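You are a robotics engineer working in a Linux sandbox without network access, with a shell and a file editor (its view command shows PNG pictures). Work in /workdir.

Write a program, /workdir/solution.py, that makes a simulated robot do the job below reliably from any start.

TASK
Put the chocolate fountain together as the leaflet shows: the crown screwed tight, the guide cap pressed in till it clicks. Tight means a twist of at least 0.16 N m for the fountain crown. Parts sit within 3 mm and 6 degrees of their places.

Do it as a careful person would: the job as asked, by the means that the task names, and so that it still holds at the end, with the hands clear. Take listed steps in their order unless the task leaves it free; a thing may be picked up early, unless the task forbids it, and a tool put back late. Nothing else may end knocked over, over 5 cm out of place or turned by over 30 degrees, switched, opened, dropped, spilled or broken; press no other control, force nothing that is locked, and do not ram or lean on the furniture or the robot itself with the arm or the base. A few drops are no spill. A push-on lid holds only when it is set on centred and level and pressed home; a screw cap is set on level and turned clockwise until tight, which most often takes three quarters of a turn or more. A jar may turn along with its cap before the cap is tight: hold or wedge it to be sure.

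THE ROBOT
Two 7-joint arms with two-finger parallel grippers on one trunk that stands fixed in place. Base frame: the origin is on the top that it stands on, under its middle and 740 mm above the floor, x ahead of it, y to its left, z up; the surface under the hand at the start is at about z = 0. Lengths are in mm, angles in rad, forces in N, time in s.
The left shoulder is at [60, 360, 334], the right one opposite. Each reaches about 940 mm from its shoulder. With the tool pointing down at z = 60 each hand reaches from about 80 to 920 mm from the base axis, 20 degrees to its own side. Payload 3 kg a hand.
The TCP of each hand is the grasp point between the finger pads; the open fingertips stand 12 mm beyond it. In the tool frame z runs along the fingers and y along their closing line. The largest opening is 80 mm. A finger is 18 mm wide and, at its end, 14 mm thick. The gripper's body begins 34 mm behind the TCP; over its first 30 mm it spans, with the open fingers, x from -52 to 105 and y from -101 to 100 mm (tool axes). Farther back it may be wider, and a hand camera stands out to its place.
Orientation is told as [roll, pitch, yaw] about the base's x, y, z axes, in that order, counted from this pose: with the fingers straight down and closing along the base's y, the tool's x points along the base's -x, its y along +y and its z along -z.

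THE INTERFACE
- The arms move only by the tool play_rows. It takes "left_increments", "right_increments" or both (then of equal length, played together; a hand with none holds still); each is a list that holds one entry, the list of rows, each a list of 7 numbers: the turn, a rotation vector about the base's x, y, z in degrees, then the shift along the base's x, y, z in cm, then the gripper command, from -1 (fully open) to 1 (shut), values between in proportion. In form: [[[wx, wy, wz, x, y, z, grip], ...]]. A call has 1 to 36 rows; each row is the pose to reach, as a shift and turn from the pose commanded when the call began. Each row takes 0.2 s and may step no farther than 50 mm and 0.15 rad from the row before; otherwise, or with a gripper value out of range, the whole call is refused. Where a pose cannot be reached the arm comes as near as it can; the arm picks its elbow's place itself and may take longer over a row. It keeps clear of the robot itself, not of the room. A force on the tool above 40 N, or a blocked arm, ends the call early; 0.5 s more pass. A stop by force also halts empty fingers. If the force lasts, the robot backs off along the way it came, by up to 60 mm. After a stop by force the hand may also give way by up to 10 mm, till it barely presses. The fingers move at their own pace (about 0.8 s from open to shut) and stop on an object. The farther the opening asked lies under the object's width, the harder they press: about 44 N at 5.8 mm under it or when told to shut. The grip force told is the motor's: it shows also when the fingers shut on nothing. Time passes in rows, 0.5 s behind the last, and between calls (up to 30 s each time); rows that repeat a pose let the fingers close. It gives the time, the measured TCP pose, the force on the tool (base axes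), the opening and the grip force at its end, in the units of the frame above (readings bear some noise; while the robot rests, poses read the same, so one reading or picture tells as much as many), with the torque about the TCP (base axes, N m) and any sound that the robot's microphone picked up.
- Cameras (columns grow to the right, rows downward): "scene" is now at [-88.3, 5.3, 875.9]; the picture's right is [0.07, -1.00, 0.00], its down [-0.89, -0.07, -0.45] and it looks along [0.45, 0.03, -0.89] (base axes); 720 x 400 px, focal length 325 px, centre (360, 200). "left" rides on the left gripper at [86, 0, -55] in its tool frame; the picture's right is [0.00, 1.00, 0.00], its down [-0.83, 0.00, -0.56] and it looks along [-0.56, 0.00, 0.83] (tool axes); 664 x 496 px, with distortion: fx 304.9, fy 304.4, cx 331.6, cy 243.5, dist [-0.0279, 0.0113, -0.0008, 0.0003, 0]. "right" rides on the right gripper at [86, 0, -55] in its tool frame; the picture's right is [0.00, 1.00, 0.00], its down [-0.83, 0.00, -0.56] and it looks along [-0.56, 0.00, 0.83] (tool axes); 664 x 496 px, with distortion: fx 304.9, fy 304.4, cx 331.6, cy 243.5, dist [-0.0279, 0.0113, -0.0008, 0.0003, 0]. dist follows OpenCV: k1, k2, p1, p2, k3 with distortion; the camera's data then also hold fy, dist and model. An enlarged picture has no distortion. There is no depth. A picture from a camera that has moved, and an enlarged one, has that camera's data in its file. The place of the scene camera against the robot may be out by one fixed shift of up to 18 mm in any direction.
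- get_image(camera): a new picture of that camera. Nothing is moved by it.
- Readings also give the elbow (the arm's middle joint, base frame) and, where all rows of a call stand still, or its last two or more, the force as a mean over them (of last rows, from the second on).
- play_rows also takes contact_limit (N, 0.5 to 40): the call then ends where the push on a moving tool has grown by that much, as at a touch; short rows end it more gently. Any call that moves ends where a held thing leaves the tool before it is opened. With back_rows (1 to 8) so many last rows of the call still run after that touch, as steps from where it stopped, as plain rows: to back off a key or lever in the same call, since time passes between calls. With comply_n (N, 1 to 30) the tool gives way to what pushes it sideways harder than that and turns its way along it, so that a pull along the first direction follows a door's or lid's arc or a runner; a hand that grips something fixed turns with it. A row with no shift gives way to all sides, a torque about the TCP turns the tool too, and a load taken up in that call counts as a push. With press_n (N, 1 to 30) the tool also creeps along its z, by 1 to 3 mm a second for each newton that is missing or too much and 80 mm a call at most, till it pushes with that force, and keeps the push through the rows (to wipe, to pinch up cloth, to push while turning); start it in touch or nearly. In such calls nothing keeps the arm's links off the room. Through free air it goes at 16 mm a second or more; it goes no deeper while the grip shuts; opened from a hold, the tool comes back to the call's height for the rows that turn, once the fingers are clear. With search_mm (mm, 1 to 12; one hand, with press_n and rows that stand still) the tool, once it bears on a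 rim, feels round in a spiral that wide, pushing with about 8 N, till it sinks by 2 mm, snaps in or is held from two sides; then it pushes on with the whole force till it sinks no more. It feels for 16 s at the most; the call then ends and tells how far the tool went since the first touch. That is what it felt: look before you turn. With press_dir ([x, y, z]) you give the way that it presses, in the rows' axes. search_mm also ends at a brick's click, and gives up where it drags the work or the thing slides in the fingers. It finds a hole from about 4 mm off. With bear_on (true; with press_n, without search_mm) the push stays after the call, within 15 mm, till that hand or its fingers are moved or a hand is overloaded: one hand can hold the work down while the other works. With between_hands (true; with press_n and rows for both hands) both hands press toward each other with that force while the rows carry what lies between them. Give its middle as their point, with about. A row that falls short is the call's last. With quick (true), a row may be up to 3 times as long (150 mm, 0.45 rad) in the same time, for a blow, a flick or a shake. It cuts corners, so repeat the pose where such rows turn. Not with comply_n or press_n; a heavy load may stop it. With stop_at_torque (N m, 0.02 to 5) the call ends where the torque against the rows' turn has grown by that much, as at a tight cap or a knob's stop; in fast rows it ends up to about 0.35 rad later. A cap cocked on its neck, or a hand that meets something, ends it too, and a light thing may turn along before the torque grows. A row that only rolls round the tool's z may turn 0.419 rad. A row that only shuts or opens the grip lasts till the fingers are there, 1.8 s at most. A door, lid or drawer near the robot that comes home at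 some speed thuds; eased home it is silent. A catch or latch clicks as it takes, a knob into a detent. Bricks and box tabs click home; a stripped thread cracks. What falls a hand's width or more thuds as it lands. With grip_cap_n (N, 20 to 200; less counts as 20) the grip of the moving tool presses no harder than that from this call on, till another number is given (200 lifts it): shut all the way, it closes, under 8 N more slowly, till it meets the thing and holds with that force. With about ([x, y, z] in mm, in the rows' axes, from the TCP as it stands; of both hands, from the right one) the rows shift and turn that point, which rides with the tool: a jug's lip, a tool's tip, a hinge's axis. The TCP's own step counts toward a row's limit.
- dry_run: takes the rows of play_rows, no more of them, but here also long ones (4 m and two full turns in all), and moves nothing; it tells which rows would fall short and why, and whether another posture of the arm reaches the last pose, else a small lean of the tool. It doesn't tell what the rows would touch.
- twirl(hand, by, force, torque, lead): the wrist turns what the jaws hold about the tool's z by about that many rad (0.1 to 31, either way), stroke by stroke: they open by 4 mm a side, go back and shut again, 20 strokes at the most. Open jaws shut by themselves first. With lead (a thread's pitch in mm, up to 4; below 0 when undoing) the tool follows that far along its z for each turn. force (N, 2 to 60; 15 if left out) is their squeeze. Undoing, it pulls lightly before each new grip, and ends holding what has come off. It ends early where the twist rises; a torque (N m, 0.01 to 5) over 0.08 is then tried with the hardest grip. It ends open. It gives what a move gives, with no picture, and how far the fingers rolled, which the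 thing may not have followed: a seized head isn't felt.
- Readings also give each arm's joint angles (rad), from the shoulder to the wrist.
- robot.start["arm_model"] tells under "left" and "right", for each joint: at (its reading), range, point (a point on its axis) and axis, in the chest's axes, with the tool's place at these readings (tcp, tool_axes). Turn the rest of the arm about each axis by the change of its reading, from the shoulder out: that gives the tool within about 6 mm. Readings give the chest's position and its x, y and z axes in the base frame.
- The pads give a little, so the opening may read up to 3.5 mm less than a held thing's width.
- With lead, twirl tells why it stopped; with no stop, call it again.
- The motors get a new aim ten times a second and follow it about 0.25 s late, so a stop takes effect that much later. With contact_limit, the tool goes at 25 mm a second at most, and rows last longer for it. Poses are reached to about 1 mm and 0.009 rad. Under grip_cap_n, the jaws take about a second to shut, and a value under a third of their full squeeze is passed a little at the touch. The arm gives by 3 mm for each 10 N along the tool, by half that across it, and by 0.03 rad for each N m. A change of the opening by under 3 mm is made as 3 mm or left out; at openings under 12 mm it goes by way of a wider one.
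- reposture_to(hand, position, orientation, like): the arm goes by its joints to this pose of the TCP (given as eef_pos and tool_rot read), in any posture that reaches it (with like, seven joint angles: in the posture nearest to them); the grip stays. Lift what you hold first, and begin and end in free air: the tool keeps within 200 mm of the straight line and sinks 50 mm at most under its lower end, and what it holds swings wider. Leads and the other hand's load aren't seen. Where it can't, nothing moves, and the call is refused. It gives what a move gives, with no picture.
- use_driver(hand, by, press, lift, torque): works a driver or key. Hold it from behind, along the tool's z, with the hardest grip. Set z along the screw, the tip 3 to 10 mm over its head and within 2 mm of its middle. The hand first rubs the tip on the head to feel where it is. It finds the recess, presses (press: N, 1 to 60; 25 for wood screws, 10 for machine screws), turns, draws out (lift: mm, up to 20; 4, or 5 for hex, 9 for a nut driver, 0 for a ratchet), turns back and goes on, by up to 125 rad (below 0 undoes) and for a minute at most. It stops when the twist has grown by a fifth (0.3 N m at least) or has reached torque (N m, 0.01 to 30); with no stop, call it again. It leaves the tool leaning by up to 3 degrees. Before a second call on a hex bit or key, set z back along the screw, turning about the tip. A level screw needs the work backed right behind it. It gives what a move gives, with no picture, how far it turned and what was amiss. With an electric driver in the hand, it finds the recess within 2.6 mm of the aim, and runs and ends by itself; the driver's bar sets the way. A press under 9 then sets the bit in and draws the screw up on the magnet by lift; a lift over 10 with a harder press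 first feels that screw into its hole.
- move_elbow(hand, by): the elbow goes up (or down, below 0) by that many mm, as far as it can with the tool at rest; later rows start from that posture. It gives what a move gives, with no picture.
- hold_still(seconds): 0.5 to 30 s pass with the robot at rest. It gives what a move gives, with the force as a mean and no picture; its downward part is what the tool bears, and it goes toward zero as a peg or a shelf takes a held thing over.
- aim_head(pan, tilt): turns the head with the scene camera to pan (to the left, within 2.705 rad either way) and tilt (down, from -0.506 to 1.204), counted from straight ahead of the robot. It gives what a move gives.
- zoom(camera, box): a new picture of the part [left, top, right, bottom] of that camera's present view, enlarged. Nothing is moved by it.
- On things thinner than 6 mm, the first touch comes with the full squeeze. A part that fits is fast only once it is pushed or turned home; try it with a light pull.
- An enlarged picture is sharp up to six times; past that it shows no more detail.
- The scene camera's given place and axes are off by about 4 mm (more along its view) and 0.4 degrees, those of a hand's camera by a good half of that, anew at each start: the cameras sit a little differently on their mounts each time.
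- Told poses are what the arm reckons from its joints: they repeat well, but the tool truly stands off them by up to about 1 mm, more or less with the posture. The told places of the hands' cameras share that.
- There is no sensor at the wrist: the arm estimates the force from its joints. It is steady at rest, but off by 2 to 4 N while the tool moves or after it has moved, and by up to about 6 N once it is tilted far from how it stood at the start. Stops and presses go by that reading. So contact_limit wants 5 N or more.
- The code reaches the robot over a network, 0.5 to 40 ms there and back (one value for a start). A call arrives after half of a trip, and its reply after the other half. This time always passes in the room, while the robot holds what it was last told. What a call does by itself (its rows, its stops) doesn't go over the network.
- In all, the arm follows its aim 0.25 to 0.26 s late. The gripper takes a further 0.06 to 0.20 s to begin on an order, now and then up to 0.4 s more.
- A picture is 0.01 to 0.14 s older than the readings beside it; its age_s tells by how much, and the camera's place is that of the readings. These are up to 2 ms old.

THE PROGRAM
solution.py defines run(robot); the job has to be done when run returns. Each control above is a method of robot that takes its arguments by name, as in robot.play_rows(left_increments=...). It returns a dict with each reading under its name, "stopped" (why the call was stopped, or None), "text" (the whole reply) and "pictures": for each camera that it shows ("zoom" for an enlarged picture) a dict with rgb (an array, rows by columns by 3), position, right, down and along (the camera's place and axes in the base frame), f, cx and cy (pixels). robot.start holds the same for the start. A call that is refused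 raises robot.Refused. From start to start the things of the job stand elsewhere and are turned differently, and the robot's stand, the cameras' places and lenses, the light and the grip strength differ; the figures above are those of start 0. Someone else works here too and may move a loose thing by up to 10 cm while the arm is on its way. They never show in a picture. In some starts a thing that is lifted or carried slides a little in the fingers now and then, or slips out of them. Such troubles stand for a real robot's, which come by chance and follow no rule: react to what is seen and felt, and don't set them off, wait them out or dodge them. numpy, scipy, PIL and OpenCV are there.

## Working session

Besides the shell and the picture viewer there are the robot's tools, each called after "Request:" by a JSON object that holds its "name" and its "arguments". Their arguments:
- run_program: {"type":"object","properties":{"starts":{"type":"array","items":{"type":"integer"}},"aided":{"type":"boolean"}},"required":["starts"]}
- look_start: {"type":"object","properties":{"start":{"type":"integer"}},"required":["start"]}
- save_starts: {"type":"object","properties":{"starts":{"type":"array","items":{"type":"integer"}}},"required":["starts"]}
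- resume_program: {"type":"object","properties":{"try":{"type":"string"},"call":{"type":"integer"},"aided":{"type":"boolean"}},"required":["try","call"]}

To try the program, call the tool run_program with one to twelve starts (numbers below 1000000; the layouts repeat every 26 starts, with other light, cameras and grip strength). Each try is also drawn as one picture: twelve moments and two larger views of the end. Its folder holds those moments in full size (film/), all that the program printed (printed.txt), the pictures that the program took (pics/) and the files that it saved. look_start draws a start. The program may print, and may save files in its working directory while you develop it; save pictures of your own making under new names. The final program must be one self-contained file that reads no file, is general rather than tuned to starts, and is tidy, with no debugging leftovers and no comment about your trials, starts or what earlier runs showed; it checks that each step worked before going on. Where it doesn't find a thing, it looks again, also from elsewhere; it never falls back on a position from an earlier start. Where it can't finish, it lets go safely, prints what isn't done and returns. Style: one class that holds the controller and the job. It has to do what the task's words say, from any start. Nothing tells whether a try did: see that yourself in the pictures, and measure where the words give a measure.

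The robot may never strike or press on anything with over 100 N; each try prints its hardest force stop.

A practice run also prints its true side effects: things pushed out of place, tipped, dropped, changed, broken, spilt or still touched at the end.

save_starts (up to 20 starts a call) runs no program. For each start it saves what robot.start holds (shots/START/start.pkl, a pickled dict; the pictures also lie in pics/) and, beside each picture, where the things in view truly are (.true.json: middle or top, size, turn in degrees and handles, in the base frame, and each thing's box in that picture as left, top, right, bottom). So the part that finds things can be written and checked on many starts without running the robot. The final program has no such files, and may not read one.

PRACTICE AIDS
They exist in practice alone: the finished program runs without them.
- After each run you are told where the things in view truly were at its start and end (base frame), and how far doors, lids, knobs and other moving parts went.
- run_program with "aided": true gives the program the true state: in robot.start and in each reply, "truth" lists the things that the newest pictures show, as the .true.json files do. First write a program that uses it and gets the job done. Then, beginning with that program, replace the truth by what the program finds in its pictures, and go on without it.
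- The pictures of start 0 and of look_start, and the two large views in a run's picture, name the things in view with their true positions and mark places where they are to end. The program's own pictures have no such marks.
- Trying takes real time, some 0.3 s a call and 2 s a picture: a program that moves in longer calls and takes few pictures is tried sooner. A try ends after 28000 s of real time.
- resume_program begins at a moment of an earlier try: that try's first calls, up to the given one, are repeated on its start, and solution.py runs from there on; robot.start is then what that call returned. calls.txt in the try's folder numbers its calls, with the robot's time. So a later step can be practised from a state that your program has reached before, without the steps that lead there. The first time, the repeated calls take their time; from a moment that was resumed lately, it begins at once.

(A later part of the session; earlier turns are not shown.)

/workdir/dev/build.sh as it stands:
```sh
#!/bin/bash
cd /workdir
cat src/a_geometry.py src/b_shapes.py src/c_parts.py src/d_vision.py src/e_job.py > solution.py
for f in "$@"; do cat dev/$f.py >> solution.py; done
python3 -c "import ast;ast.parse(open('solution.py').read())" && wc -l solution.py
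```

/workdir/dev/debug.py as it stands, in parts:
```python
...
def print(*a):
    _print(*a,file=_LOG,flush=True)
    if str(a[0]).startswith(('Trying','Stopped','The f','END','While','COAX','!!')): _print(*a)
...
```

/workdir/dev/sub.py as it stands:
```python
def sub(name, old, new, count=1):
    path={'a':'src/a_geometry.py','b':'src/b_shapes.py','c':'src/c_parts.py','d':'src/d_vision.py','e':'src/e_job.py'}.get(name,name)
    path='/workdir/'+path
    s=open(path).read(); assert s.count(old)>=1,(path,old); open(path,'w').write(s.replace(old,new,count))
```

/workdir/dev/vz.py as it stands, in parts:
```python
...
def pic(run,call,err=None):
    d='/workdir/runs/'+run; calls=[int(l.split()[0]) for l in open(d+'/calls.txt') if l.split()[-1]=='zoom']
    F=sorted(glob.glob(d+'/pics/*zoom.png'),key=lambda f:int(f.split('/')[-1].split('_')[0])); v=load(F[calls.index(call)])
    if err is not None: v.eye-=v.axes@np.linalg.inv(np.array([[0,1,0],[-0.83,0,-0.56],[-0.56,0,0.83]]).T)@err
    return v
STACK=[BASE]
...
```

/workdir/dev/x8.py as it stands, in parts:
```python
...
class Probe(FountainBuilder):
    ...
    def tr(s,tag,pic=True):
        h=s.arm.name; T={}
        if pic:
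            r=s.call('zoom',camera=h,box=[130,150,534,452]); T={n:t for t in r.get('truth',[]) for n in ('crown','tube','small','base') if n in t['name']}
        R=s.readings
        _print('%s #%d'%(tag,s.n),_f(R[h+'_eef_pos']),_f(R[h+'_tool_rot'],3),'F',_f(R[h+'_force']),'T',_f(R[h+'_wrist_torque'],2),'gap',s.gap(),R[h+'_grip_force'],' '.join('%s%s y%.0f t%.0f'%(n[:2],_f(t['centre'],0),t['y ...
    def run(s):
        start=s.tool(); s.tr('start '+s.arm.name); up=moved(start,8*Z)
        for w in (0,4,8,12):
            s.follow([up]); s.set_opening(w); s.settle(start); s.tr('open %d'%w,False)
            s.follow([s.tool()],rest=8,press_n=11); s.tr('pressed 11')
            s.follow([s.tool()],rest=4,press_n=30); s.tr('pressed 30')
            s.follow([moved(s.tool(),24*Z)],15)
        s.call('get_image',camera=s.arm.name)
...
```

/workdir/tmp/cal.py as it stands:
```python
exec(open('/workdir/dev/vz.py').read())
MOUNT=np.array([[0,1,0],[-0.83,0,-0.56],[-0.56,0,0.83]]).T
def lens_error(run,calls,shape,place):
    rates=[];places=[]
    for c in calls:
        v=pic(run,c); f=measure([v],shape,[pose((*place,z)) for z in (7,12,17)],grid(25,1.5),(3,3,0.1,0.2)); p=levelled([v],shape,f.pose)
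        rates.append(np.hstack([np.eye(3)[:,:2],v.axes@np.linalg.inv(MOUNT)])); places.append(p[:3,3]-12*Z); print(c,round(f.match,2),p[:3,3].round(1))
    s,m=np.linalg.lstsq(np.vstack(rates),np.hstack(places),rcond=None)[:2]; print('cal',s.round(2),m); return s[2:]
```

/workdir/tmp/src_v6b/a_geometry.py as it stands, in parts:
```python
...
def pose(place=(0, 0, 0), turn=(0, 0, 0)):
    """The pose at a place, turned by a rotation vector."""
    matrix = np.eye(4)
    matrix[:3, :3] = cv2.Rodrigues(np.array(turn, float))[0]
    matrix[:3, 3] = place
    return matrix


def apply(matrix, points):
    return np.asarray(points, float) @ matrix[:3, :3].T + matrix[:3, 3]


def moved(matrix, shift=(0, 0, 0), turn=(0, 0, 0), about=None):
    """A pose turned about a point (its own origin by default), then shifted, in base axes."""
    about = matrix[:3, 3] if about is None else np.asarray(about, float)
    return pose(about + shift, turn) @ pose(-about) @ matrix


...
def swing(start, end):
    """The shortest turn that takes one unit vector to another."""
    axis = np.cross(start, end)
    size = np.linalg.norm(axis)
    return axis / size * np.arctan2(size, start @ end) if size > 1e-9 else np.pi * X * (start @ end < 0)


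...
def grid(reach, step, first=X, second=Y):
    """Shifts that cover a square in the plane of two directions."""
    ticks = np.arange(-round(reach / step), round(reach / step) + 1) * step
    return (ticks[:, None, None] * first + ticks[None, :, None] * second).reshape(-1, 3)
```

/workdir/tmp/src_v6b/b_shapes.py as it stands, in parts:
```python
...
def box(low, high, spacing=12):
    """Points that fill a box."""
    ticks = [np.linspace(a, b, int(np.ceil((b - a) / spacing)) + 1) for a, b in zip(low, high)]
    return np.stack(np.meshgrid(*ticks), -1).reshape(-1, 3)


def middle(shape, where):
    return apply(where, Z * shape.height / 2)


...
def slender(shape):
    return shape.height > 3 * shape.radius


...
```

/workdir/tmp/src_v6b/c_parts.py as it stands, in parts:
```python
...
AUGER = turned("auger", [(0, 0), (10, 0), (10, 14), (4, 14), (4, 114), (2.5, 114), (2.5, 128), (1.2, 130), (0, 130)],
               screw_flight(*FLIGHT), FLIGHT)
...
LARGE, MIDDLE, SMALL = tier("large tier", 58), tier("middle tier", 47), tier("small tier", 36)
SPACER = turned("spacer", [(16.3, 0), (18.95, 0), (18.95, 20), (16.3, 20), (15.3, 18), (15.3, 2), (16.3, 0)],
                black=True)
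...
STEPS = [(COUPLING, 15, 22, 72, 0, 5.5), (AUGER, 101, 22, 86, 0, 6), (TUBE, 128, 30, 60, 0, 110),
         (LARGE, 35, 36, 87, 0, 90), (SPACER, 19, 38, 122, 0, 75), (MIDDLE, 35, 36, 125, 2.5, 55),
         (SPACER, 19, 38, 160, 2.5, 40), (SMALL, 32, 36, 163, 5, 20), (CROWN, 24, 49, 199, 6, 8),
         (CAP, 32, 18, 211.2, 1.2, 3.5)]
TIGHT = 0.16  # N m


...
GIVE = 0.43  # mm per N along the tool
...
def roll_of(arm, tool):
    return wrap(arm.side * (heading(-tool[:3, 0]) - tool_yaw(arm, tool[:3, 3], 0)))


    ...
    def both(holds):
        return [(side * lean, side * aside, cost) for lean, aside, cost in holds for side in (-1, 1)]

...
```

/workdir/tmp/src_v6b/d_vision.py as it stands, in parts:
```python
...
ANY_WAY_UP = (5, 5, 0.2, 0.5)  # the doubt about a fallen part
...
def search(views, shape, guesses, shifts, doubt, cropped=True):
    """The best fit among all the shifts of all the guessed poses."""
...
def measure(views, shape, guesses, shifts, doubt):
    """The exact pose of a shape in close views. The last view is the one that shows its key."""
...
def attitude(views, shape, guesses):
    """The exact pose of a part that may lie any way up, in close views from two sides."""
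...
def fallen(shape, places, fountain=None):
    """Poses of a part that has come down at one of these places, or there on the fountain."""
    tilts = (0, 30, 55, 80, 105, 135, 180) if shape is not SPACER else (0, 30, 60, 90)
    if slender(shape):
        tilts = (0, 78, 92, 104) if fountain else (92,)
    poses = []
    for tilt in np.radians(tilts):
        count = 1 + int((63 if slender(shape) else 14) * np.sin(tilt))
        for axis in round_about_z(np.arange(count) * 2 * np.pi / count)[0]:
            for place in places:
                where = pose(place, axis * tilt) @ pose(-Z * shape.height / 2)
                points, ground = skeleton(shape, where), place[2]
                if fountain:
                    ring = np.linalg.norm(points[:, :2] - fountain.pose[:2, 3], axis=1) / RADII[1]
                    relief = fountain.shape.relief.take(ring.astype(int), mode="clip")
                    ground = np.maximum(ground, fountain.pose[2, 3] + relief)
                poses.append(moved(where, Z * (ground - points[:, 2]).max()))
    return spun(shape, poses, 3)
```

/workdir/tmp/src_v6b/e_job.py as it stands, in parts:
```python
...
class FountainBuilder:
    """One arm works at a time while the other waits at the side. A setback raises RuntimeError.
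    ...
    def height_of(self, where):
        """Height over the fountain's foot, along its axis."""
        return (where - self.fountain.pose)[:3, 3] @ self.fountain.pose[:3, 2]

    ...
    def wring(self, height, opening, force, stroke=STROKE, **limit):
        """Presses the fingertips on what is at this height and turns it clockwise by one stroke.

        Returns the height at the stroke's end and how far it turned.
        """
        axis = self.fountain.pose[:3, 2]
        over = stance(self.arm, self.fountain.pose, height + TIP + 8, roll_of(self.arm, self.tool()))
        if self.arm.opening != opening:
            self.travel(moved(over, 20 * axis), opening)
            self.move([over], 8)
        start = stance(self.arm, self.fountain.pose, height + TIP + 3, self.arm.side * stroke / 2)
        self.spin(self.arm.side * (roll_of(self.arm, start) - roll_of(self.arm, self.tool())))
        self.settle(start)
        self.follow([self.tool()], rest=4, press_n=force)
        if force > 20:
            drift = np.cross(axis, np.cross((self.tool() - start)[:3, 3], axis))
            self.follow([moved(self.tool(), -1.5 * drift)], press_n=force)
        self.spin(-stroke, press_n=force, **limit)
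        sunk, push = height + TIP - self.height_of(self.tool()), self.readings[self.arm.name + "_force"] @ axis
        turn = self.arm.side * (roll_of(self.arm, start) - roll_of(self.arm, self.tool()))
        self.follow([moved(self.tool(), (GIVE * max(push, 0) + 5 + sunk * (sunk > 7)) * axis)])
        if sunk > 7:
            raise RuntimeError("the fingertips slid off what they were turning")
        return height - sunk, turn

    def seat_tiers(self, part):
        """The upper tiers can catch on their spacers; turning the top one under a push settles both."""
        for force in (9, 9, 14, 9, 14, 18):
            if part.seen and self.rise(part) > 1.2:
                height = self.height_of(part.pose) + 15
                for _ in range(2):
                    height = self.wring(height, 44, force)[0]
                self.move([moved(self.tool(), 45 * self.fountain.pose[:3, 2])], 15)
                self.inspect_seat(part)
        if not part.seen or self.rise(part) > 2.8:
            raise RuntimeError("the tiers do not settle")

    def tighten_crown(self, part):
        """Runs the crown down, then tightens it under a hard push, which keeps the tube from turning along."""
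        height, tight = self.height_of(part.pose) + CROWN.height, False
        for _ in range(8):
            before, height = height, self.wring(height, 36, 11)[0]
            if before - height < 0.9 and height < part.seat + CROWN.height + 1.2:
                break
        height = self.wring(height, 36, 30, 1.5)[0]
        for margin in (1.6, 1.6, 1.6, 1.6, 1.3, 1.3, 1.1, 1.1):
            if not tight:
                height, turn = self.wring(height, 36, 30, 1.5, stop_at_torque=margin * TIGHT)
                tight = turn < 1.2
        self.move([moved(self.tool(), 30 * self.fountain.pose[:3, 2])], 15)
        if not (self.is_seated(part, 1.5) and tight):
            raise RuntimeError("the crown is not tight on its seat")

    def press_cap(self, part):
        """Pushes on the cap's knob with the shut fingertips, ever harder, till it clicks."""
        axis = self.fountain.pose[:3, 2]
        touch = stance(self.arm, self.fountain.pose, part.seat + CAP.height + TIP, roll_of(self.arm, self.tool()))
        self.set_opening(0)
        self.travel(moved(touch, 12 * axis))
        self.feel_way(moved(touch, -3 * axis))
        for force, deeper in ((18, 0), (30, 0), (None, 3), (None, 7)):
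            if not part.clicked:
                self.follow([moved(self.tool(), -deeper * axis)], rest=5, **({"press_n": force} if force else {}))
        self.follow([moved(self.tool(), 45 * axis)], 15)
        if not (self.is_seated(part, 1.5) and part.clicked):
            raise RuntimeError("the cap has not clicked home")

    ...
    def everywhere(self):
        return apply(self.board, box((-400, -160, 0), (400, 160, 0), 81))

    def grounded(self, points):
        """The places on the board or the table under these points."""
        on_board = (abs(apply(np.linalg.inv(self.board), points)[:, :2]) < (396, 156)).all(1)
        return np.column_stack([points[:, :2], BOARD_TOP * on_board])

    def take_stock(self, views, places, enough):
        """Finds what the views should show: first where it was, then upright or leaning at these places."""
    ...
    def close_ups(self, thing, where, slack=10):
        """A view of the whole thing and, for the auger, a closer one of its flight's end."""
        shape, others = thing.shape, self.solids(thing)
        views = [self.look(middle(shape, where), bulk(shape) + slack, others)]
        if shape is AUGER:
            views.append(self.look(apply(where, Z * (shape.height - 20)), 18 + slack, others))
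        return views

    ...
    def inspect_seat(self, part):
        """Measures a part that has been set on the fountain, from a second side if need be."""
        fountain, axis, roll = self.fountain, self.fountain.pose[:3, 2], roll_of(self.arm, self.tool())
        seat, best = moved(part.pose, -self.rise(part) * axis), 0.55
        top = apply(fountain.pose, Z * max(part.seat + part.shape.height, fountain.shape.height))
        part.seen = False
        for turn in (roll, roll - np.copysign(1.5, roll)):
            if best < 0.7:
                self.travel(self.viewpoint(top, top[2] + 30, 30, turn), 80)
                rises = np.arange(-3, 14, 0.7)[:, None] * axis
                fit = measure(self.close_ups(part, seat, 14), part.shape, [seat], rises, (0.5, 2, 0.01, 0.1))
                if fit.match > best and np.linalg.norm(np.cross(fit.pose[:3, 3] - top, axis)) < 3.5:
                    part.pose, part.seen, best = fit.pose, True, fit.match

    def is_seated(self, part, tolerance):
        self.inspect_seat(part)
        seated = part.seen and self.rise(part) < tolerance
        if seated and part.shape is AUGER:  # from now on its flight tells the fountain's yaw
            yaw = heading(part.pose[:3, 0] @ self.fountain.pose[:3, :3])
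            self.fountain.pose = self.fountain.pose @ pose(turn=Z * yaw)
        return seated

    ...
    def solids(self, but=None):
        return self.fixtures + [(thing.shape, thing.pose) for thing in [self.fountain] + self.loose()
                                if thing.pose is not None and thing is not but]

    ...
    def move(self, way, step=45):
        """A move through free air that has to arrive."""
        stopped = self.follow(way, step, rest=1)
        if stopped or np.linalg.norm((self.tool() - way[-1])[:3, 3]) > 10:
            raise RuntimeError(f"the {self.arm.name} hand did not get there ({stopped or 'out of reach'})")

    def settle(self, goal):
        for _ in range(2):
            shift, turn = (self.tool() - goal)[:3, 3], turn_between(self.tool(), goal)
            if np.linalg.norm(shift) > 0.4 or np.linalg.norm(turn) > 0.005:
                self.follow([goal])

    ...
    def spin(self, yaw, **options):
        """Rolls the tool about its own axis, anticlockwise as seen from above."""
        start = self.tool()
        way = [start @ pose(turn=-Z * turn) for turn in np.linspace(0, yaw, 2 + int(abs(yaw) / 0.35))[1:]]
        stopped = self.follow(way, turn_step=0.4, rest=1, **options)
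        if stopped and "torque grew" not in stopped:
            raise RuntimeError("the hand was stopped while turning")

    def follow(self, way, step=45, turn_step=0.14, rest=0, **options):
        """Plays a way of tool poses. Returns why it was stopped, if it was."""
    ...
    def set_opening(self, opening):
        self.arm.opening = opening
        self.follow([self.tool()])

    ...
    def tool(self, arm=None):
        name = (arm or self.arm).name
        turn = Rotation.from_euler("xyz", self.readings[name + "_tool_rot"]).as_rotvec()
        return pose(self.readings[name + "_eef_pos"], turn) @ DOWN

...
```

Request:
{"name": "resume_program", "arguments": {"try": "runs/037_start211", "call": 260, "aided": true}}

```text
start 211: the program ran to its end; ended at 504 s after 36 calls; force stops 0; side effects: none; picture: runs/039_start211/film.png
truly, at the start (base frame, mm): fountain base middle [475.0, -59.0, 55.0], turned -91.0 degrees; drive coupling middle [604.0, -58.0, 25.0], turned -8.0 degrees; white auger middle [444.0, -244.0, 77.0], turned 91.0 degrees; riser tube middle [408.0, -317.0, 86.0], turned 163.0 degrees; large tier middle [437.0, 256.0, 30.0], turned 91.0 degrees; black spacer middle [624.0, -184.0, 22.0], turned -151.0 degrees; middle tier middle [400.0, 124.0, 30.0], turned 85.0 degrees; black spacer middle [442.0, -408.0, 22.0], turned 95.0 degrees; small tier middle [618.0, 96.0, 30.0], turned -71.0 degrees; fountain crown middle [538.0, 217.0, 25.0], turned -11.0 degrees; guide cap middle [536.0, 287.0, 27.0], turned 175.0 degrees; fountain board middle [509.0, -42.0, 12.0], turned 91.0 degrees; fountain leaflet middle [193.0, -37.0, 133.0], turned 86.0 degrees
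truly, at the end (base frame, mm): fountain base middle [476.0, -59.0, 55.0], turned -91.0 degrees; white auger middle [476.0, -60.0, 163.0], turned 87.0 degrees; riser tube middle [476.0, -59.0, 146.0], turned -171.0 degrees; large tier middle [476.0, -60.0, 116.0], turned 69.0 degrees; middle tier middle [476.0, -59.0, 154.0], turned 67.0 degrees; black spacer middle [476.0, -59.0, 182.0], turned 131.0 degrees; small tier middle [476.0, -59.0, 192.0], turned -80.0 degrees; fountain crown middle [476.0, -59.0, 224.0], turned -7.0 degrees; guide cap middle [536.0, 288.0, 27.0], turned 175.0 degrees; fountain board middle [509.0, -42.0, 12.0], turned 91.0 degrees; fountain leaflet middle [193.0, -37.0, 133.0], turned 86.0 degrees
start right #1 [477.3 -60.1 253.1] [-0.004 0.007 -2.423] F [-1.1 0.1 -0.2] T [0.11 -0.08 0.07] gap 36.0 0.2 ba[476 -59 55] y-91 t0 tu[476 -59 146] y-172 t0 sm[476 -59 192] y-81 t0 cr[476 -59 224] y-8 t0
open 0 #4 [477.1 -60.0 252.8] [-0.004 0.007 -2.423] F [-0.4 1.1 0.7] T [-0.04 -0.08 0.23] gap 0.0 18.8 
pressed 11 #6 [477.6 -59.2 242.1] [0.002 0.011 -2.422] F [-1.4 -0.2 11.2] T [-0.27 -0.05 0.15] gap 0.0 19.1 ba[476 -59 55] y-91 t0 tu[476 -59 146] y-172 t0 sm[477 -58 192] y-82 t0 cr[477 -59 224] y-8 t0
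pressed 30 #8 [478.6 -58.5 242.1] [0.002 0.007 -2.422] F [-5.8 -1.4 30.0] T [-0.34 0.11 0.13] gap 0.0 18.9 ba[476 -59 55] y-91 t0 tu[477 -59 146] y-172 t1 sm[478 -58 193] y-82 t1 cr[478 -59 224] y-8 t1
open 4 #13 [478.2 -60.3 252.9] [-0.003 0.017 -2.423] F [-0.6 1.4 -0.6] T [-0.20 -0.08 0.04] gap 4.0 0.0 
pressed 11 #15 [478.3 -59.7 242.9] [0.000 0.023 -2.421] F [-2.5 0.4 12.0] T [0.02 -0.15 0.12] gap 3.5 0.0 ba[476 -59 55] y-91 t0 tu[477 -59 146] y-171 t1 sm[478 -59 193] y-81 t1 cr[478 -60 224] y-8 t1
pressed 30 #17 [479.6 -59.0 242.7] [0.005 0.029 -2.421] F [-5.0 -0.7 30.6] T [-0.13 -0.15 0.04] gap 2.2 0.1 ba[476 -59 55] y-91 t0 tu[478 -59 146] y-171 t1 sm[479 -59 193] y-81 t1 cr[480 -59 224] y-8 t1
open 8 #21 [477.5 -60.0 253.0] [-0.004 0.004 -2.422] F [0.0 -0.2 0.1] T [0.06 -0.01 0.14] gap 8.0 0.0 
pressed 11 #23 [477.7 -59.5 245.6] [0.002 0.010 -2.422] F [-1.5 0.1 10.6] T [-0.02 -0.12 0.08] gap 7.6 0.0 ba[476 -59 55] y-91 t0 tu[477 -59 146] y-172 t1 sm[478 -59 193] y-81 t1 cr[478 -60 224] y-8 t1
pressed 30 #25 [480.0 -58.1 244.2] [0.005 0.017 -2.423] F [-4.4 -1.9 28.4] T [-0.09 -0.21 -0.02] gap 7.0 0.1 ba[476 -59 55] y-91 t0 tu[478 -59 146] y-172 t1 sm[479 -58 193] y-81 t1 cr[479 -58 224] y-8 t1
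open 12 #30 [477.4 -60.6 253.1] [-0.004 0.005 -2.423] F [-0.4 -0.3 -0.1] T [0.15 -0.01 0.12] gap 12.0 0.1 
pressed 11 #32 [479.0 -59.7 249.2] [0.002 0.019 -2.423] F [-1.0 -0.5 11.2] T [-0.09 -0.14 0.13] gap 12.0 0.0 ba[476 -59 55] y-91 t0 tu[477 -59 146] y-172 t0 sm[477 -59 193] y-82 t0 cr[477 -59 224] y-9 t1
pressed 30 #34 [480.6 -58.8 248.3] [0.014 0.030 -2.424] F [-2.2 -2.2 28.8] T [-0.41 -0.47 0.05] gap 12.2 0.7 ba[476 -59 55] y-91 t0 tu[478 -59 146] y-172 t1 sm[479 -58 193] y-82 t1 cr[479 -59 224] y-9 t1
```

```bash
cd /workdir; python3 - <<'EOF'
s=open('dev/x8.py').read()
i=s.index('    def run(s):')
s=s[:i]+'''    def stroke(s,start,force,stroke,comp=True,**limit):
        s.spin(s.arm.side*(roll_of(s.arm,start)-roll_of(s.arm,s.tool()))); s.settle(start)
        s.follow([s.tool()],rest=5,press_n=force)
        if force>20 and comp: s.follow([moved(s.tool(),-1.5*(s.tool()-start)[:3,3]*(1,1,0))],press_n=force)
        s.tr('  pressed %d'%force,False)
        s.spin(-stroke,press_n=force,**limit); s.tr('spun %.1f %s'%(s.arm.side*(roll_of(s.arm,start)-roll_of(s.arm,s.tool())),limit))
        s.follow([moved(s.tool(),(GIVE*force+6)*Z)])
    def run(s):
        start=moved(s.tool(),-4*Z); s.tr('start '+s.arm.name)
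        s.follow([moved(start,12*Z)]); s.set_opening(6)
        for k in range(3): s.stroke(start,11,4.9)
        mid=start@pose(turn=Z*1.7)
        s.stroke(mid,30,1.5)
        for k in range(2): s.stroke(mid,30,1.5,stop_at_torque=0.256)
        s.stroke(start,30,4.9)
        s.stroke(start,30,4.9,False)
        s.tr('end')
def run(robot): Probe(robot).run()
'''
open('dev/x8.py','w').write(s)
EOF
dev/build.sh debug x8
```

```text
1520 solution.py
```

Request:
{"name": "resume_program", "arguments": {"try": "runs/037_start211", "call": 260, "aided": true}}

```text
start 211: the program ran to its end; ended at 552 s after 63 calls; force stops 0; side effects: fountain crown is still touched; picture: runs/040_start211/film.png
truly, at the start (base frame, mm): fountain base middle [475.0, -59.0, 55.0], turned -91.0 degrees; drive coupling middle [604.0, -58.0, 25.0], turned -8.0 degrees; white auger middle [444.0, -244.0, 77.0], turned 91.0 degrees; riser tube middle [408.0, -317.0, 86.0], turned 163.0 degrees; large tier middle [437.0, 256.0, 30.0], turned 91.0 degrees; black spacer middle [624.0, -184.0, 22.0], turned -151.0 degrees; middle tier middle [400.0, 124.0, 30.0], turned 85.0 degrees; black spacer middle [442.0, -408.0, 22.0], turned 95.0 degrees; small tier middle [618.0, 96.0, 30.0], turned -71.0 degrees; fountain crown middle [538.0, 217.0, 25.0], turned -11.0 degrees; guide cap middle [536.0, 287.0, 27.0], turned 175.0 degrees; fountain board middle [509.0, -42.0, 12.0], turned 91.0 degrees; fountain leaflet middle [193.0, -37.0, 133.0], turned 86.0 degrees
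truly, at the end (base frame, mm): fountain base middle [476.0, -59.0, 55.0], turned -91.0 degrees; white auger middle [476.0, -60.0, 163.0], turned 87.0 degrees; riser tube middle [477.0, -59.0, 146.0], turned 160.0 degrees; large tier middle [477.0, -59.0, 117.0], turned 55.0 degrees; middle tier middle [477.0, -59.0, 155.0], turned 53.0 degrees; black spacer middle [477.0, -59.0, 182.0], turned 116.0 degrees; small tier middle [477.0, -59.0, 193.0], turned -95.0 degrees; fountain crown middle [477.0, -59.0, 224.0], turned -54.0 degrees; guide cap middle [536.0, 287.0, 27.0], turned 175.0 degrees; fountain board middle [509.0, -42.0, 12.0], turned 91.0 degrees; fountain leaflet middle [193.0, -37.0, 133.0], turned 86.0 degrees
91 t0 tu[477 -59 146] y-85 t0 sm[477 -59 193] y9 t0 cr[477 -59 224] y78 t0
  pressed 11 #14 [478.0 -59.8 244.3] [-0.004 0.010 -2.419] F [-2.0 0.4 11.7] T [0.01 -0.16 0.05] gap 5.5 0.1 
spun 4.9 {} #16 [478.5 -59.8 243.4] [0.005 -0.006 -1.039] F [-2.8 -0.7 12.8] T [-0.06 0.14 0.06] gap 4.6 0.0 ba[476 -59 55] y-91 t0 tu[477 -59 146] y3 t1 sm[478 -60 193] y100 t1 cr[478 -59 224] y166 t1
  pressed 11 #21 [477.5 -58.8 244.1] [0.000 0.011 -2.426] F [-1.2 0.5 10.6] T [-0.01 -0.03 0.21] gap 5.5 0.0 
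spun 4.9 {} #23 [476.8 -59.1 243.4] [0.008 -0.003 -1.040] F [-1.8 -0.6 10.3] T [-0.14 0.16 0.12] gap 4.6 0.1 ba[476 -59 55] y-91 t0 tu[477 -59 146] y91 t0 sm[477 -59 193] y-168 t0 cr[477 -59 224] y-106 t0
  pressed 30 #28 [476.5 -59.0 242.3] [-0.033 -0.002 2.162] F [3.1 3.0 26.7] T [0.38 -0.07 0.22] gap 4.6 0.1 
spun 1.5 {} #30 [476.2 -59.4 242.3] [0.010 -0.047 0.663] F [0.3 1.6 27.2] T [-0.19 -0.36 0.13] gap 2.3 0.0 ba[476 -59 55] y-91 t0 tu[476 -59 146] y22 t0 sm[476 -59 192] y123 t0 cr[477 -59 224] y171 t0
  pressed 30 #36 [476.4 -59.7 242.3] [-0.035 -0.004 2.160] F [-1.8 4.5 28.4] T [0.17 -0.21 0.06] gap 4.2 0.1 
spun 0.3 {'stop_at_torque': 0.256} #38 [476.6 -60.3 243.0] [-0.038 -0.018 1.896] F [-1.3 0.9 3.1] T [-0.05 0.05 0.11] gap 3.5 0.1 ba[476 -59 55] y-91 t0 tu[476 -60 146] y13 t0 sm[476 -60 193] y113 t0 cr[477 -60 224] y160 t0
  pressed 30 #44 [476.4 -59.8 242.5] [-0.030 0.002 2.166] F [-1.6 5.1 28.6] T [0.06 -0.23 0.06] gap 3.8 0.1 
spun 0.7 {'stop_at_torque': 0.256} #46 [476.5 -60.1 243.5] [-0.019 -0.033 1.459] F [-0.5 1.0 3.5] T [-0.02 0.09 0.03] gap 4.6 0.0 ba[476 -59 55] y-91 t0 tu[476 -60 146] y-26 t1 sm[477 -60 193] y75 t1 cr[477 -60 224] y120 t1
  pressed 30 #52 [476.5 -59.4 242.5] [0.005 0.024 -2.417] F [0.5 1.3 27.7] T [0.18 0.16 0.11] gap 4.8 0.0 
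spun 4.9 {} #54 [476.2 -59.2 242.4] [0.024 -0.023 -1.032] F [-3.1 1.8 30.2] T [-0.35 0.15 0.20] gap 2.9 0.0 ba[476 -59 55] y-91 t0 tu[476 -59 146] y65 t0 sm[476 -60 192] y169 t0 cr[476 -59 224] y-149 t0
  pressed 30 #59 [479.3 -59.1 242.8] [0.003 0.021 -2.428] F [-3.1 -0.6 27.7] T [-0.08 -0.14 0.22] gap 4.9 0.2 
spun 4.9 {} #61 [478.9 -58.8 242.6] [0.016 -0.017 -1.031] F [-5.6 -1.1 30.3] T [-0.29 0.13 0.19] gap 2.8 0.1 ba[476 -59 55] y-91 t0 tu[477 -59 146] y160 t1 sm[478 -59 193] y-94 t1 cr[479 -59 224] y-54 t1
end #63 [477.6 -60.7 246.3] [0.010 -0.012 -1.037] F [-1.5 0.7 -0.7] T [0.01 -0.09 -0.05] gap 5.9 0.2 ba[476 -59 55] y-91 t0 tu[477 -59 146] y160 t0 sm[477 -59 193] y-95 t0 cr[477 -59 224] y-54 t0
```

```bash
cd /workdir; export OMP_NUM_THREADS=1; python3 - <<'EOF'
exec(open('dev/sub.py').read())
sub('e','(GIVE * max(push, 0) + 5 + sunk * (sunk > 7)) * axis','(GIVE * max(push, 0) + 10 + max(sunk, 0)) * axis')
s=open('src/e_job.py').read()
i=s.index('    def seat_tiers(self, part):'); j=s.index('    def press_cap(self, part):')
s=s[:i]+'''    def seat_tiers(self, part):
        """The upper tiers can catch on their spacers; turning the top one under a push settles both."""
        for force in (9, 9, 14, 9, 14, 18):
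            height = self.height_of(part.pose) + DOME
            for _ in range(2):
                height = self.wring(height, 44, force)[0]
            self.move([moved(self.tool(), 40 * self.fountain.pose[:3, 2])], 15)
            if self.is_seated(part, 1.2) and height < part.seat + DOME + 1.2 or not part.seen:
                break
        if not part.seen or self.rise(part) > 2.8:
            raise RuntimeError("the tiers do not settle")

    def tighten_crown(self, part):
        """Runs the crown down, then tightens it under a hard push, which keeps the tube from turning along.

        The fingertips are wedged in the crown's funnel, so that the stack can't tip away from under them.
        """
        height, opening, tight = self.height_of(part.pose) + FUNNEL, 5, False
        for _ in range(8):
            before, height = height, self.wring(height, opening, 11)[0]
            if before - height < 0.9 and height < part.seat + FUNNEL + 1.2:
                break
        self.wring(height, opening, 30, 1.5)
        for margin in (1.6, 1.6, 1.6, 1.6, 1.3, 1.3, 1.1, 1.1):
            tight = tight or self.wring(height, opening, 30, 1.5, stop_at_torque=margin * TIGHT)[1] < 1.2
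        self.move([moved(self.tool(), 30 * self.fountain.pose[:3, 2])], 15)
        if not (self.is_seated(part, 1.5) and tight):
            raise RuntimeError("the crown is not tight on its seat")

'''+s[j:]
open('src/e_job.py','w').write(s)
sub('c','TIGHT = 0.16  # N m\n','DOME, FUNNEL = 15, 20  # the heights on the small tier and in the crown where the fingertips bear to turn them\nTIGHT = 0.16  # N m\n')
sub('e','''        seat, best = moved(part.pose, -self.rise(part) * axis), 0.55
''','''        seat, best = moved(part.pose, -self.rise(part) * axis), 0.55
        seats = [seat, pose(apply(fountain.pose, Z * part.seat), swing(seat[:3, 2], axis)) @ moved(seat, -seat[:3, 3])]
''')
sub('e','''                rises = np.arange(-3, 14, 0.7)[:, None] * axis
                fit = measure(self.close_ups(part, seat, 14), part.shape, [seat], rises, (0.5, 2, 0.01, 0.1))
''','''                shifts = box((-1, -1, -3), (1, 1, 13), 0.8) @ fountain.pose[:3, :3].T
                fit = measure(self.close_ups(part, seat, 14), part.shape, seats, shifts, (0.5, 2, 0.01, 0.1))
''')
EOF
cat > tmp/seat2.py <<'EOF'
exec(open('/workdir/tmp/cal.py').read())
import re
KEY={'coupling':0,'auger':1,'tube':2,'large':3,'middle':5,'small':7,'crown':8,'cap':9}
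rng=np.random.default_rng(0)
for f in sorted(glob.glob('/workdir/runs/03[45]_*/log.txt'))[int(sys.argv[1])::2]:
    run=f.split('/')[-2]; errs={}; arm=None; base=None; out=[]
    for l in open(f):
        if l.startswith('lens error'): errs[l.split()[2]]=np.array(l.split('[')[1].split(']')[0].split(),float)
        if l.startswith('grasp'): arm=l.split()[1]
        m=re.match(r'top #\d+ t\d+ base \[(.*?)\] tilt (\S+) yaw (\S+)',l)
        if m: base=np.array(m.group(1).split(),float); tilt=float(m.group(2)); byaw=float(m.group(3))
        m=re.match(r'seat (\S+) #(\d+) t\d+ (\S+).*? \[(.*?)\] tilt \S+ yaw (\S+) m\[(.*?)\]',l)
        if m and tilt<2:
            rise=float(m.group(1)); call=int(m.group(2)); p=np.array(m.group(4).split(),float)
            k=KEY.get(m.group(3)) if m.group(3)!='spacer' else (4 if p[2]<150 else 6)
            sh,seat=STEPS[k][0],STEPS[k][3]; F=pose(base,Z*np.radians(byaw))
            try: views=[pic(run,c,errs.get(arm)) for c in ([call-1,call] if sh is AUGER else [call])]
            except ValueError: continue
            for v in views: v.solids=[(STACK[k],F)]
            nominal=pose(base+Z*seat,Z*np.radians(float(m.group(5)))); off=moved(nominal,(*rng.normal(0,0.6,2),0),(*rng.normal(0,0.012,2),0))
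            a=measure(views,sh,[off],np.arange(-3,14,0.7)[:,None]*Z,(0.5,2,0.01,0.1))
            b=measure(views,sh,[off,nominal],box((-1,-1,-3),(1,1,13),0.8),(0.5,2,0.01,0.1))
            ra,rb=a.pose[2,3]-nominal[2,3],b.pose[2,3]-nominal[2,3]
            if abs(ra-rb)>0.5 or abs(rb-rise)>0.5 or abs(a.match-b.match)>0.08: out.append('%s#%d live %.1f/%s old %.1f/%.2f new %.1f/%.2f'%(sh.name,call,rise,m.group(6),ra,a.match,rb,b.match))
    print(run,'\n    '.join(out),flush=True)
EOF
(python3 tmp/seat2.py 0 > tmp/a.txt 2>&1 &); python3 tmp/seat2.py 1 > tmp/b.txt 2>&1; sleep 8; cat tmp/a.txt tmp/b.txt
```

```text
034_start106 auger#62 live -0.9/0.91 old -0.0/0.88 new -0.9/0.91
    large tier#119 live -0.1/0.94 old 0.3/0.83 new -0.1/0.94
    crown#302 live -0.4/0.87 old 1.4/0.34 new -0.4/0.87
034_start116 auger#61 live 0.2/0.85 old 0.2/0.86 new -1.1/0.92
    riser tube#83 live -0.3/0.93 old 0.7/0.59 new -0.3/0.93
    spacer#131 live -0.2/0.97 old 3.3/0.55 new -0.1/0.97
035_start107 auger#68 live -1.0/0.94 old -0.6/0.93 new -1.2/0.93
    riser tube#132 live -0.5/0.89 old 1.2/0.54 new -0.6/0.89
    crown#285 live 5.2/0.93 old 2.9/0.64 new 5.2/0.93
    crown#334 live -0.6/0.92 old 1.0/0.43 new -0.6/0.92
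035_start121 auger#92 live -0.8/0.89 old 1.4/0.52 new -1.0/0.89
    small tier#238 live -0.1/0.84 old -0.5/0.71 new -0.0/0.84
    crown#267 live 5.6/0.92 old 5.6/0.45 new 5.5/0.92
    crown#315 live -0.5/0.91 old 1.2/0.37 new -0.5/0.90
035_start123 auger#61 live -1.0/0.86 old -0.4/0.60 new -1.3/0.86
    middle tier#164 live 0.1/0.83 old 1.1/0.57 new 0.1/0.82
    small tier#221 live 0.3/0.85 old 2.1/0.67 new 0.3/0.83
    crown#292 live -0.7/0.91 old -1.1/0.45 new -0.7/0.91
034_start110 auger#91 live 0.5/0.89 old 1.6/0.83 new 0.7/0.89
    large tier#138 live 0.1/0.89 old 1.7/0.69 new 0.1/0.90
    small tier#261 live 0.3/0.82 old -1.9/0.44 new 0.2/0.82
034_start118 auger#97 live -0.2/0.92 old 1.7/0.85 new -0.0/0.91
    riser tube#117 live 0.5/0.93 old -1.0/0.61 new 0.7/0.93
    spacer#157 live 0.7/0.99 old 2.8/0.47 new 0.6/0.99
    middle tier#178 live 3.1/0.96 old 0.4/0.57 new 3.2/0.96
    spacer#221 live 2.5/0.97 old 4.1/0.48 new 2.5/0.97
    small tier#242 live 4.9/0.83 old 5.5/0.83 new 4.9/0.83
035_start119 
035_start122 small tier#224 live 1.7/0.80 old 0.3/0.41 new 2.1/0.87
    guide cap#325 live 0.3/0.91 old -0.1/0.35 new 0.3/0.91
035_start124 auger#101 live -0.7/0.92 old -0.4/0.90 new -0.9/0.92
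    riser tube#121 live -0.2/0.89 old -0.6/0.68 new -0.2/0.89
    small tier#231 live 2.0/0.74 old 1.5/0.60 new 2.0/0.74
035_start130 auger#62 live -0.9/0.90 old -3.2/0.72 new -1.0/0.90
    spacer#120 live -0.2/0.98 old 0.6/0.43 new -0.2/0.98
    spacer#164 live 2.0/0.94 old 2.8/0.80 new 2.0/0.94
    small tier#202 live 0.4/0.62 old -2.3/0.45 new 2.0/0.85
    crown#290 live -0.4/0.94 old 1.6/0.63 new -0.4/0.94
```

```bash
cd /workdir; export OMP_NUM_THREADS=1; cat > tmp/loc.py <<'EOF'
exec(open('/workdir/tmp/cal.py').read()); exec(open('/workdir/src/e_job.py').read())
run='037_start216'; err=np.array([-1.89,0.78,2.75])
def builder():
    b=FountainBuilder.__new__(FountainBuilder); b.held=None; b.fixtures=[]; b.board=pose((505,-28,12),Z*np.pi/2)
    b.fountain=Record(shape=STACK[3],pose=pose((475,-49.5,12)),seen=True,exact=True)
    P=[(480,240),(475,-297),(431,137),(589,-368),(644,79),(562,237),(558,302)]
    b.parts=[Record(shape=s[0],pose=pose((*p,12)),seen=k>0,exact=False) for k,(s,p) in enumerate(zip(STEPS[3:],P))]
    return b
def show(b): return ' '.join('%s%s%s'%(p.shape.name[:3],middle(p.shape,p.pose).round().astype(int),'' if p.seen else '?') for p in b.parts)
for calls,far in (((100,),0),((118,120,123),1),((136,138,141),1),((160,),0),((272,),0),((290,),0)):
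    b=builder(); views=[pic(run,c,err) for c in calls]; places=b.everywhere() if far else np.array([[480,240,12.]])+grid(160,80)
    t=time.time(); b.take_stock(views,places,0.58 if far else 0.66); print(calls,show(b),'%.0fs'%(time.time()-t))
    if not b.parts[0].seen:
        t=time.time(); G=fallen(LARGE,b.grounded(places)); f=search(views,LARGE,G,grid(42,2.5),ANY_WAY_UP,cropped=False)
        print('   rummage',len(G),'q%.2f m%.2f'%(f.quality,f.match),middle(LARGE,f.pose).round(),f.pose[:3,2].round(2),'%.0fs'%(time.time()-t))
        if calls==(100,):
            pair=[pic(run,c,err) for c in (102,104)]
            for v in pair: v.solids=b.solids(b.parts[0])
            t=time.time(); g=attitude(pair,LARGE,[f.pose]+fallen(LARGE,b.grounded(middle(LARGE,f.pose)[None]))); print('   examine m%.2f'%g.match,middle(LARGE,g.pose).round(),g.pose[:3,2].round(2),'%.0fs'%(time.time()-t))
EOF
python3 tmp/loc.py
```

```text
(100,) lar[480 240  30]? spa[ 475 -297   22] mid[432 137  30] spa[ 589 -368   22] sma[644  78  30] cro[562 237  25]? gui[562 301  23] 8s
   rummage 1475 q0.65 m0.65 [493. 223.  29.] [ 0.04  0.01 -1.  ] 5s
   examine m0.40 [497. 222.  25.] [ 0.12 -0.18 -0.98] 5s
(118, 120, 123) lar[480 240  30]? spa[ 474 -297   20] mid[432 137  30] spa[ 590 -369   19] sma[643  78  30] cro[563 236  24] gui[562 301  24] 5s
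   rummage 3245 q0.71 m0.74 [450. 367.  60.] [0.01 0.98 0.2 ] 8s
(136, 138, 141) lar[480 240  30]? spa[ 478 -298   20] mid[432 138  29] spa[ 593 -370   21] sma[647  75  30] cro[563 237  24] gui[559 301  23] 5s
   rummage 3245 q0.74 m0.82 [368. 153.  56.] [-0.83  0.    0.56] 9s
(160,) lar[480 240  30]? spa[ 475 -297   22] mid[430 135  31] spa[ 589 -368   22] sma[642  76  32] cro[562 237  25]? gui[558 300  26] 6s
   rummage 1475 q0.59 m0.72 [637. 171.  69.] [ 0.83 -0.01  0.56] 5s
(272,) lar[480 240  30]? spa[ 475 -297   22] mid[432 138  30] spa[ 589 -368   22] sma[643  78  30] cro[562 237  25]? gui[562 301  23] 6s
   rummage 1475 q0.70 m0.75 [433. 330.  63.] [-0.01 -0.97 -0.25] 4s
(290,) lar[480 240  30]? spa[ 475 -297   22] mid[432 138  30] spa[ 589 -368   22] sma[643  78  30] cro[564 236  24] gui[562 301  23] 3s
   rummage 1475 q0.67 m0.77 [453. 367.  60.] [0.01 0.98 0.2 ] 5s
```

```bash
cd /workdir; export OMP_NUM_THREADS=1; python3 - <<'EOF'
exec(open('dev/sub.py').read())
sub('d','''    tilts = (0, 30, 55, 80, 105, 135, 180) if shape is not SPACER else (0, 30, 60, 90)
    if slender(shape):
        tilts = (0, 78, 92, 104) if fountain else (92,)
    poses = []
    for tilt in np.radians(tilts):
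        count = 1 + int((63 if slender(shape) else 14) * np.sin(tilt))
''','''    tilts, ways, poses = (0, 30, 55, 80, 105, 135, 180) if shape is not SPACER else (0, 30, 60, 90), 14, []
    if slender(shape):
        tilts, ways = (0, 78, 92, 104) if fountain else (92,), 63
    elif shape.radius > shape.height:  # a tier leans, or lies on its back
        tilts, ways = (0, 8, 16, 25, 36, 50, 130, 180), shape.radius / 1.6
    for tilt in np.radians(tilts):
        count = 1 + int(ways * np.sin(tilt))
''')
EOF
python3 tmp/loc.py
```

```text
(100,) lar[480 240  30]? spa[ 475 -297   22] mid[432 137  30] spa[ 589 -368   22] sma[644  78  30] cro[562 237  25]? gui[562 301  23] 6s
   rummage 2800 q0.78 m0.75 [491. 224.  42.] [-0.3  -0.04  0.95] 7s
   examine m0.87 [493. 224.  43.] [-0.24 -0.04  0.97] 7s
(118, 120, 123) lar[480 240  30]? spa[ 474 -297   20] mid[432 137  30] spa[ 590 -369   19] sma[643  78  30] cro[563 236  24] gui[562 301  24] 6s
   rummage 6160 q0.86 m0.94 [492. 225.  44.] [-0.24 -0.04  0.97] 14s
(136, 138, 141) lar[480 240  30]? spa[ 478 -298   20] mid[432 138  29] spa[ 593 -370   21] sma[647  75  30] cro[563 237  24] gui[559 301  23] 6s
   rummage 6160 q0.82 m0.88 [493. 226.  43.] [-0.24 -0.04  0.97] 16s
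(160,) lar[480 240  30]? spa[ 475 -297   22] mid[430 135  31] spa[ 589 -368   22] sma[642  76  32] cro[562 237  25]? gui[558 300  26] 5s
   rummage 2800 q0.83 m0.90 [490. 222.  45.] [-0.25 -0.04  0.97] 7s
(272,) lar[480 240  30]? spa[ 475 -297   22] mid[432 138  30] spa[ 589 -368   22] sma[643  78  30] cro[562 237  25]? gui[562 301  23] 5s
   rummage 2800 q0.86 m0.93 [494. 224.  43.] [-0.23 -0.05  0.97] 7s
(290,) lar[480 240  30]? spa[ 475 -297   22] mid[432 138  30] spa[ 589 -368   22] sma[643  78  30] cro[564 236  24] gui[562 301  23] 3s
   rummage 2800 q0.85 m0.94 [494. 224.  44.] [-0.23 -0.05  0.97] 7s
```

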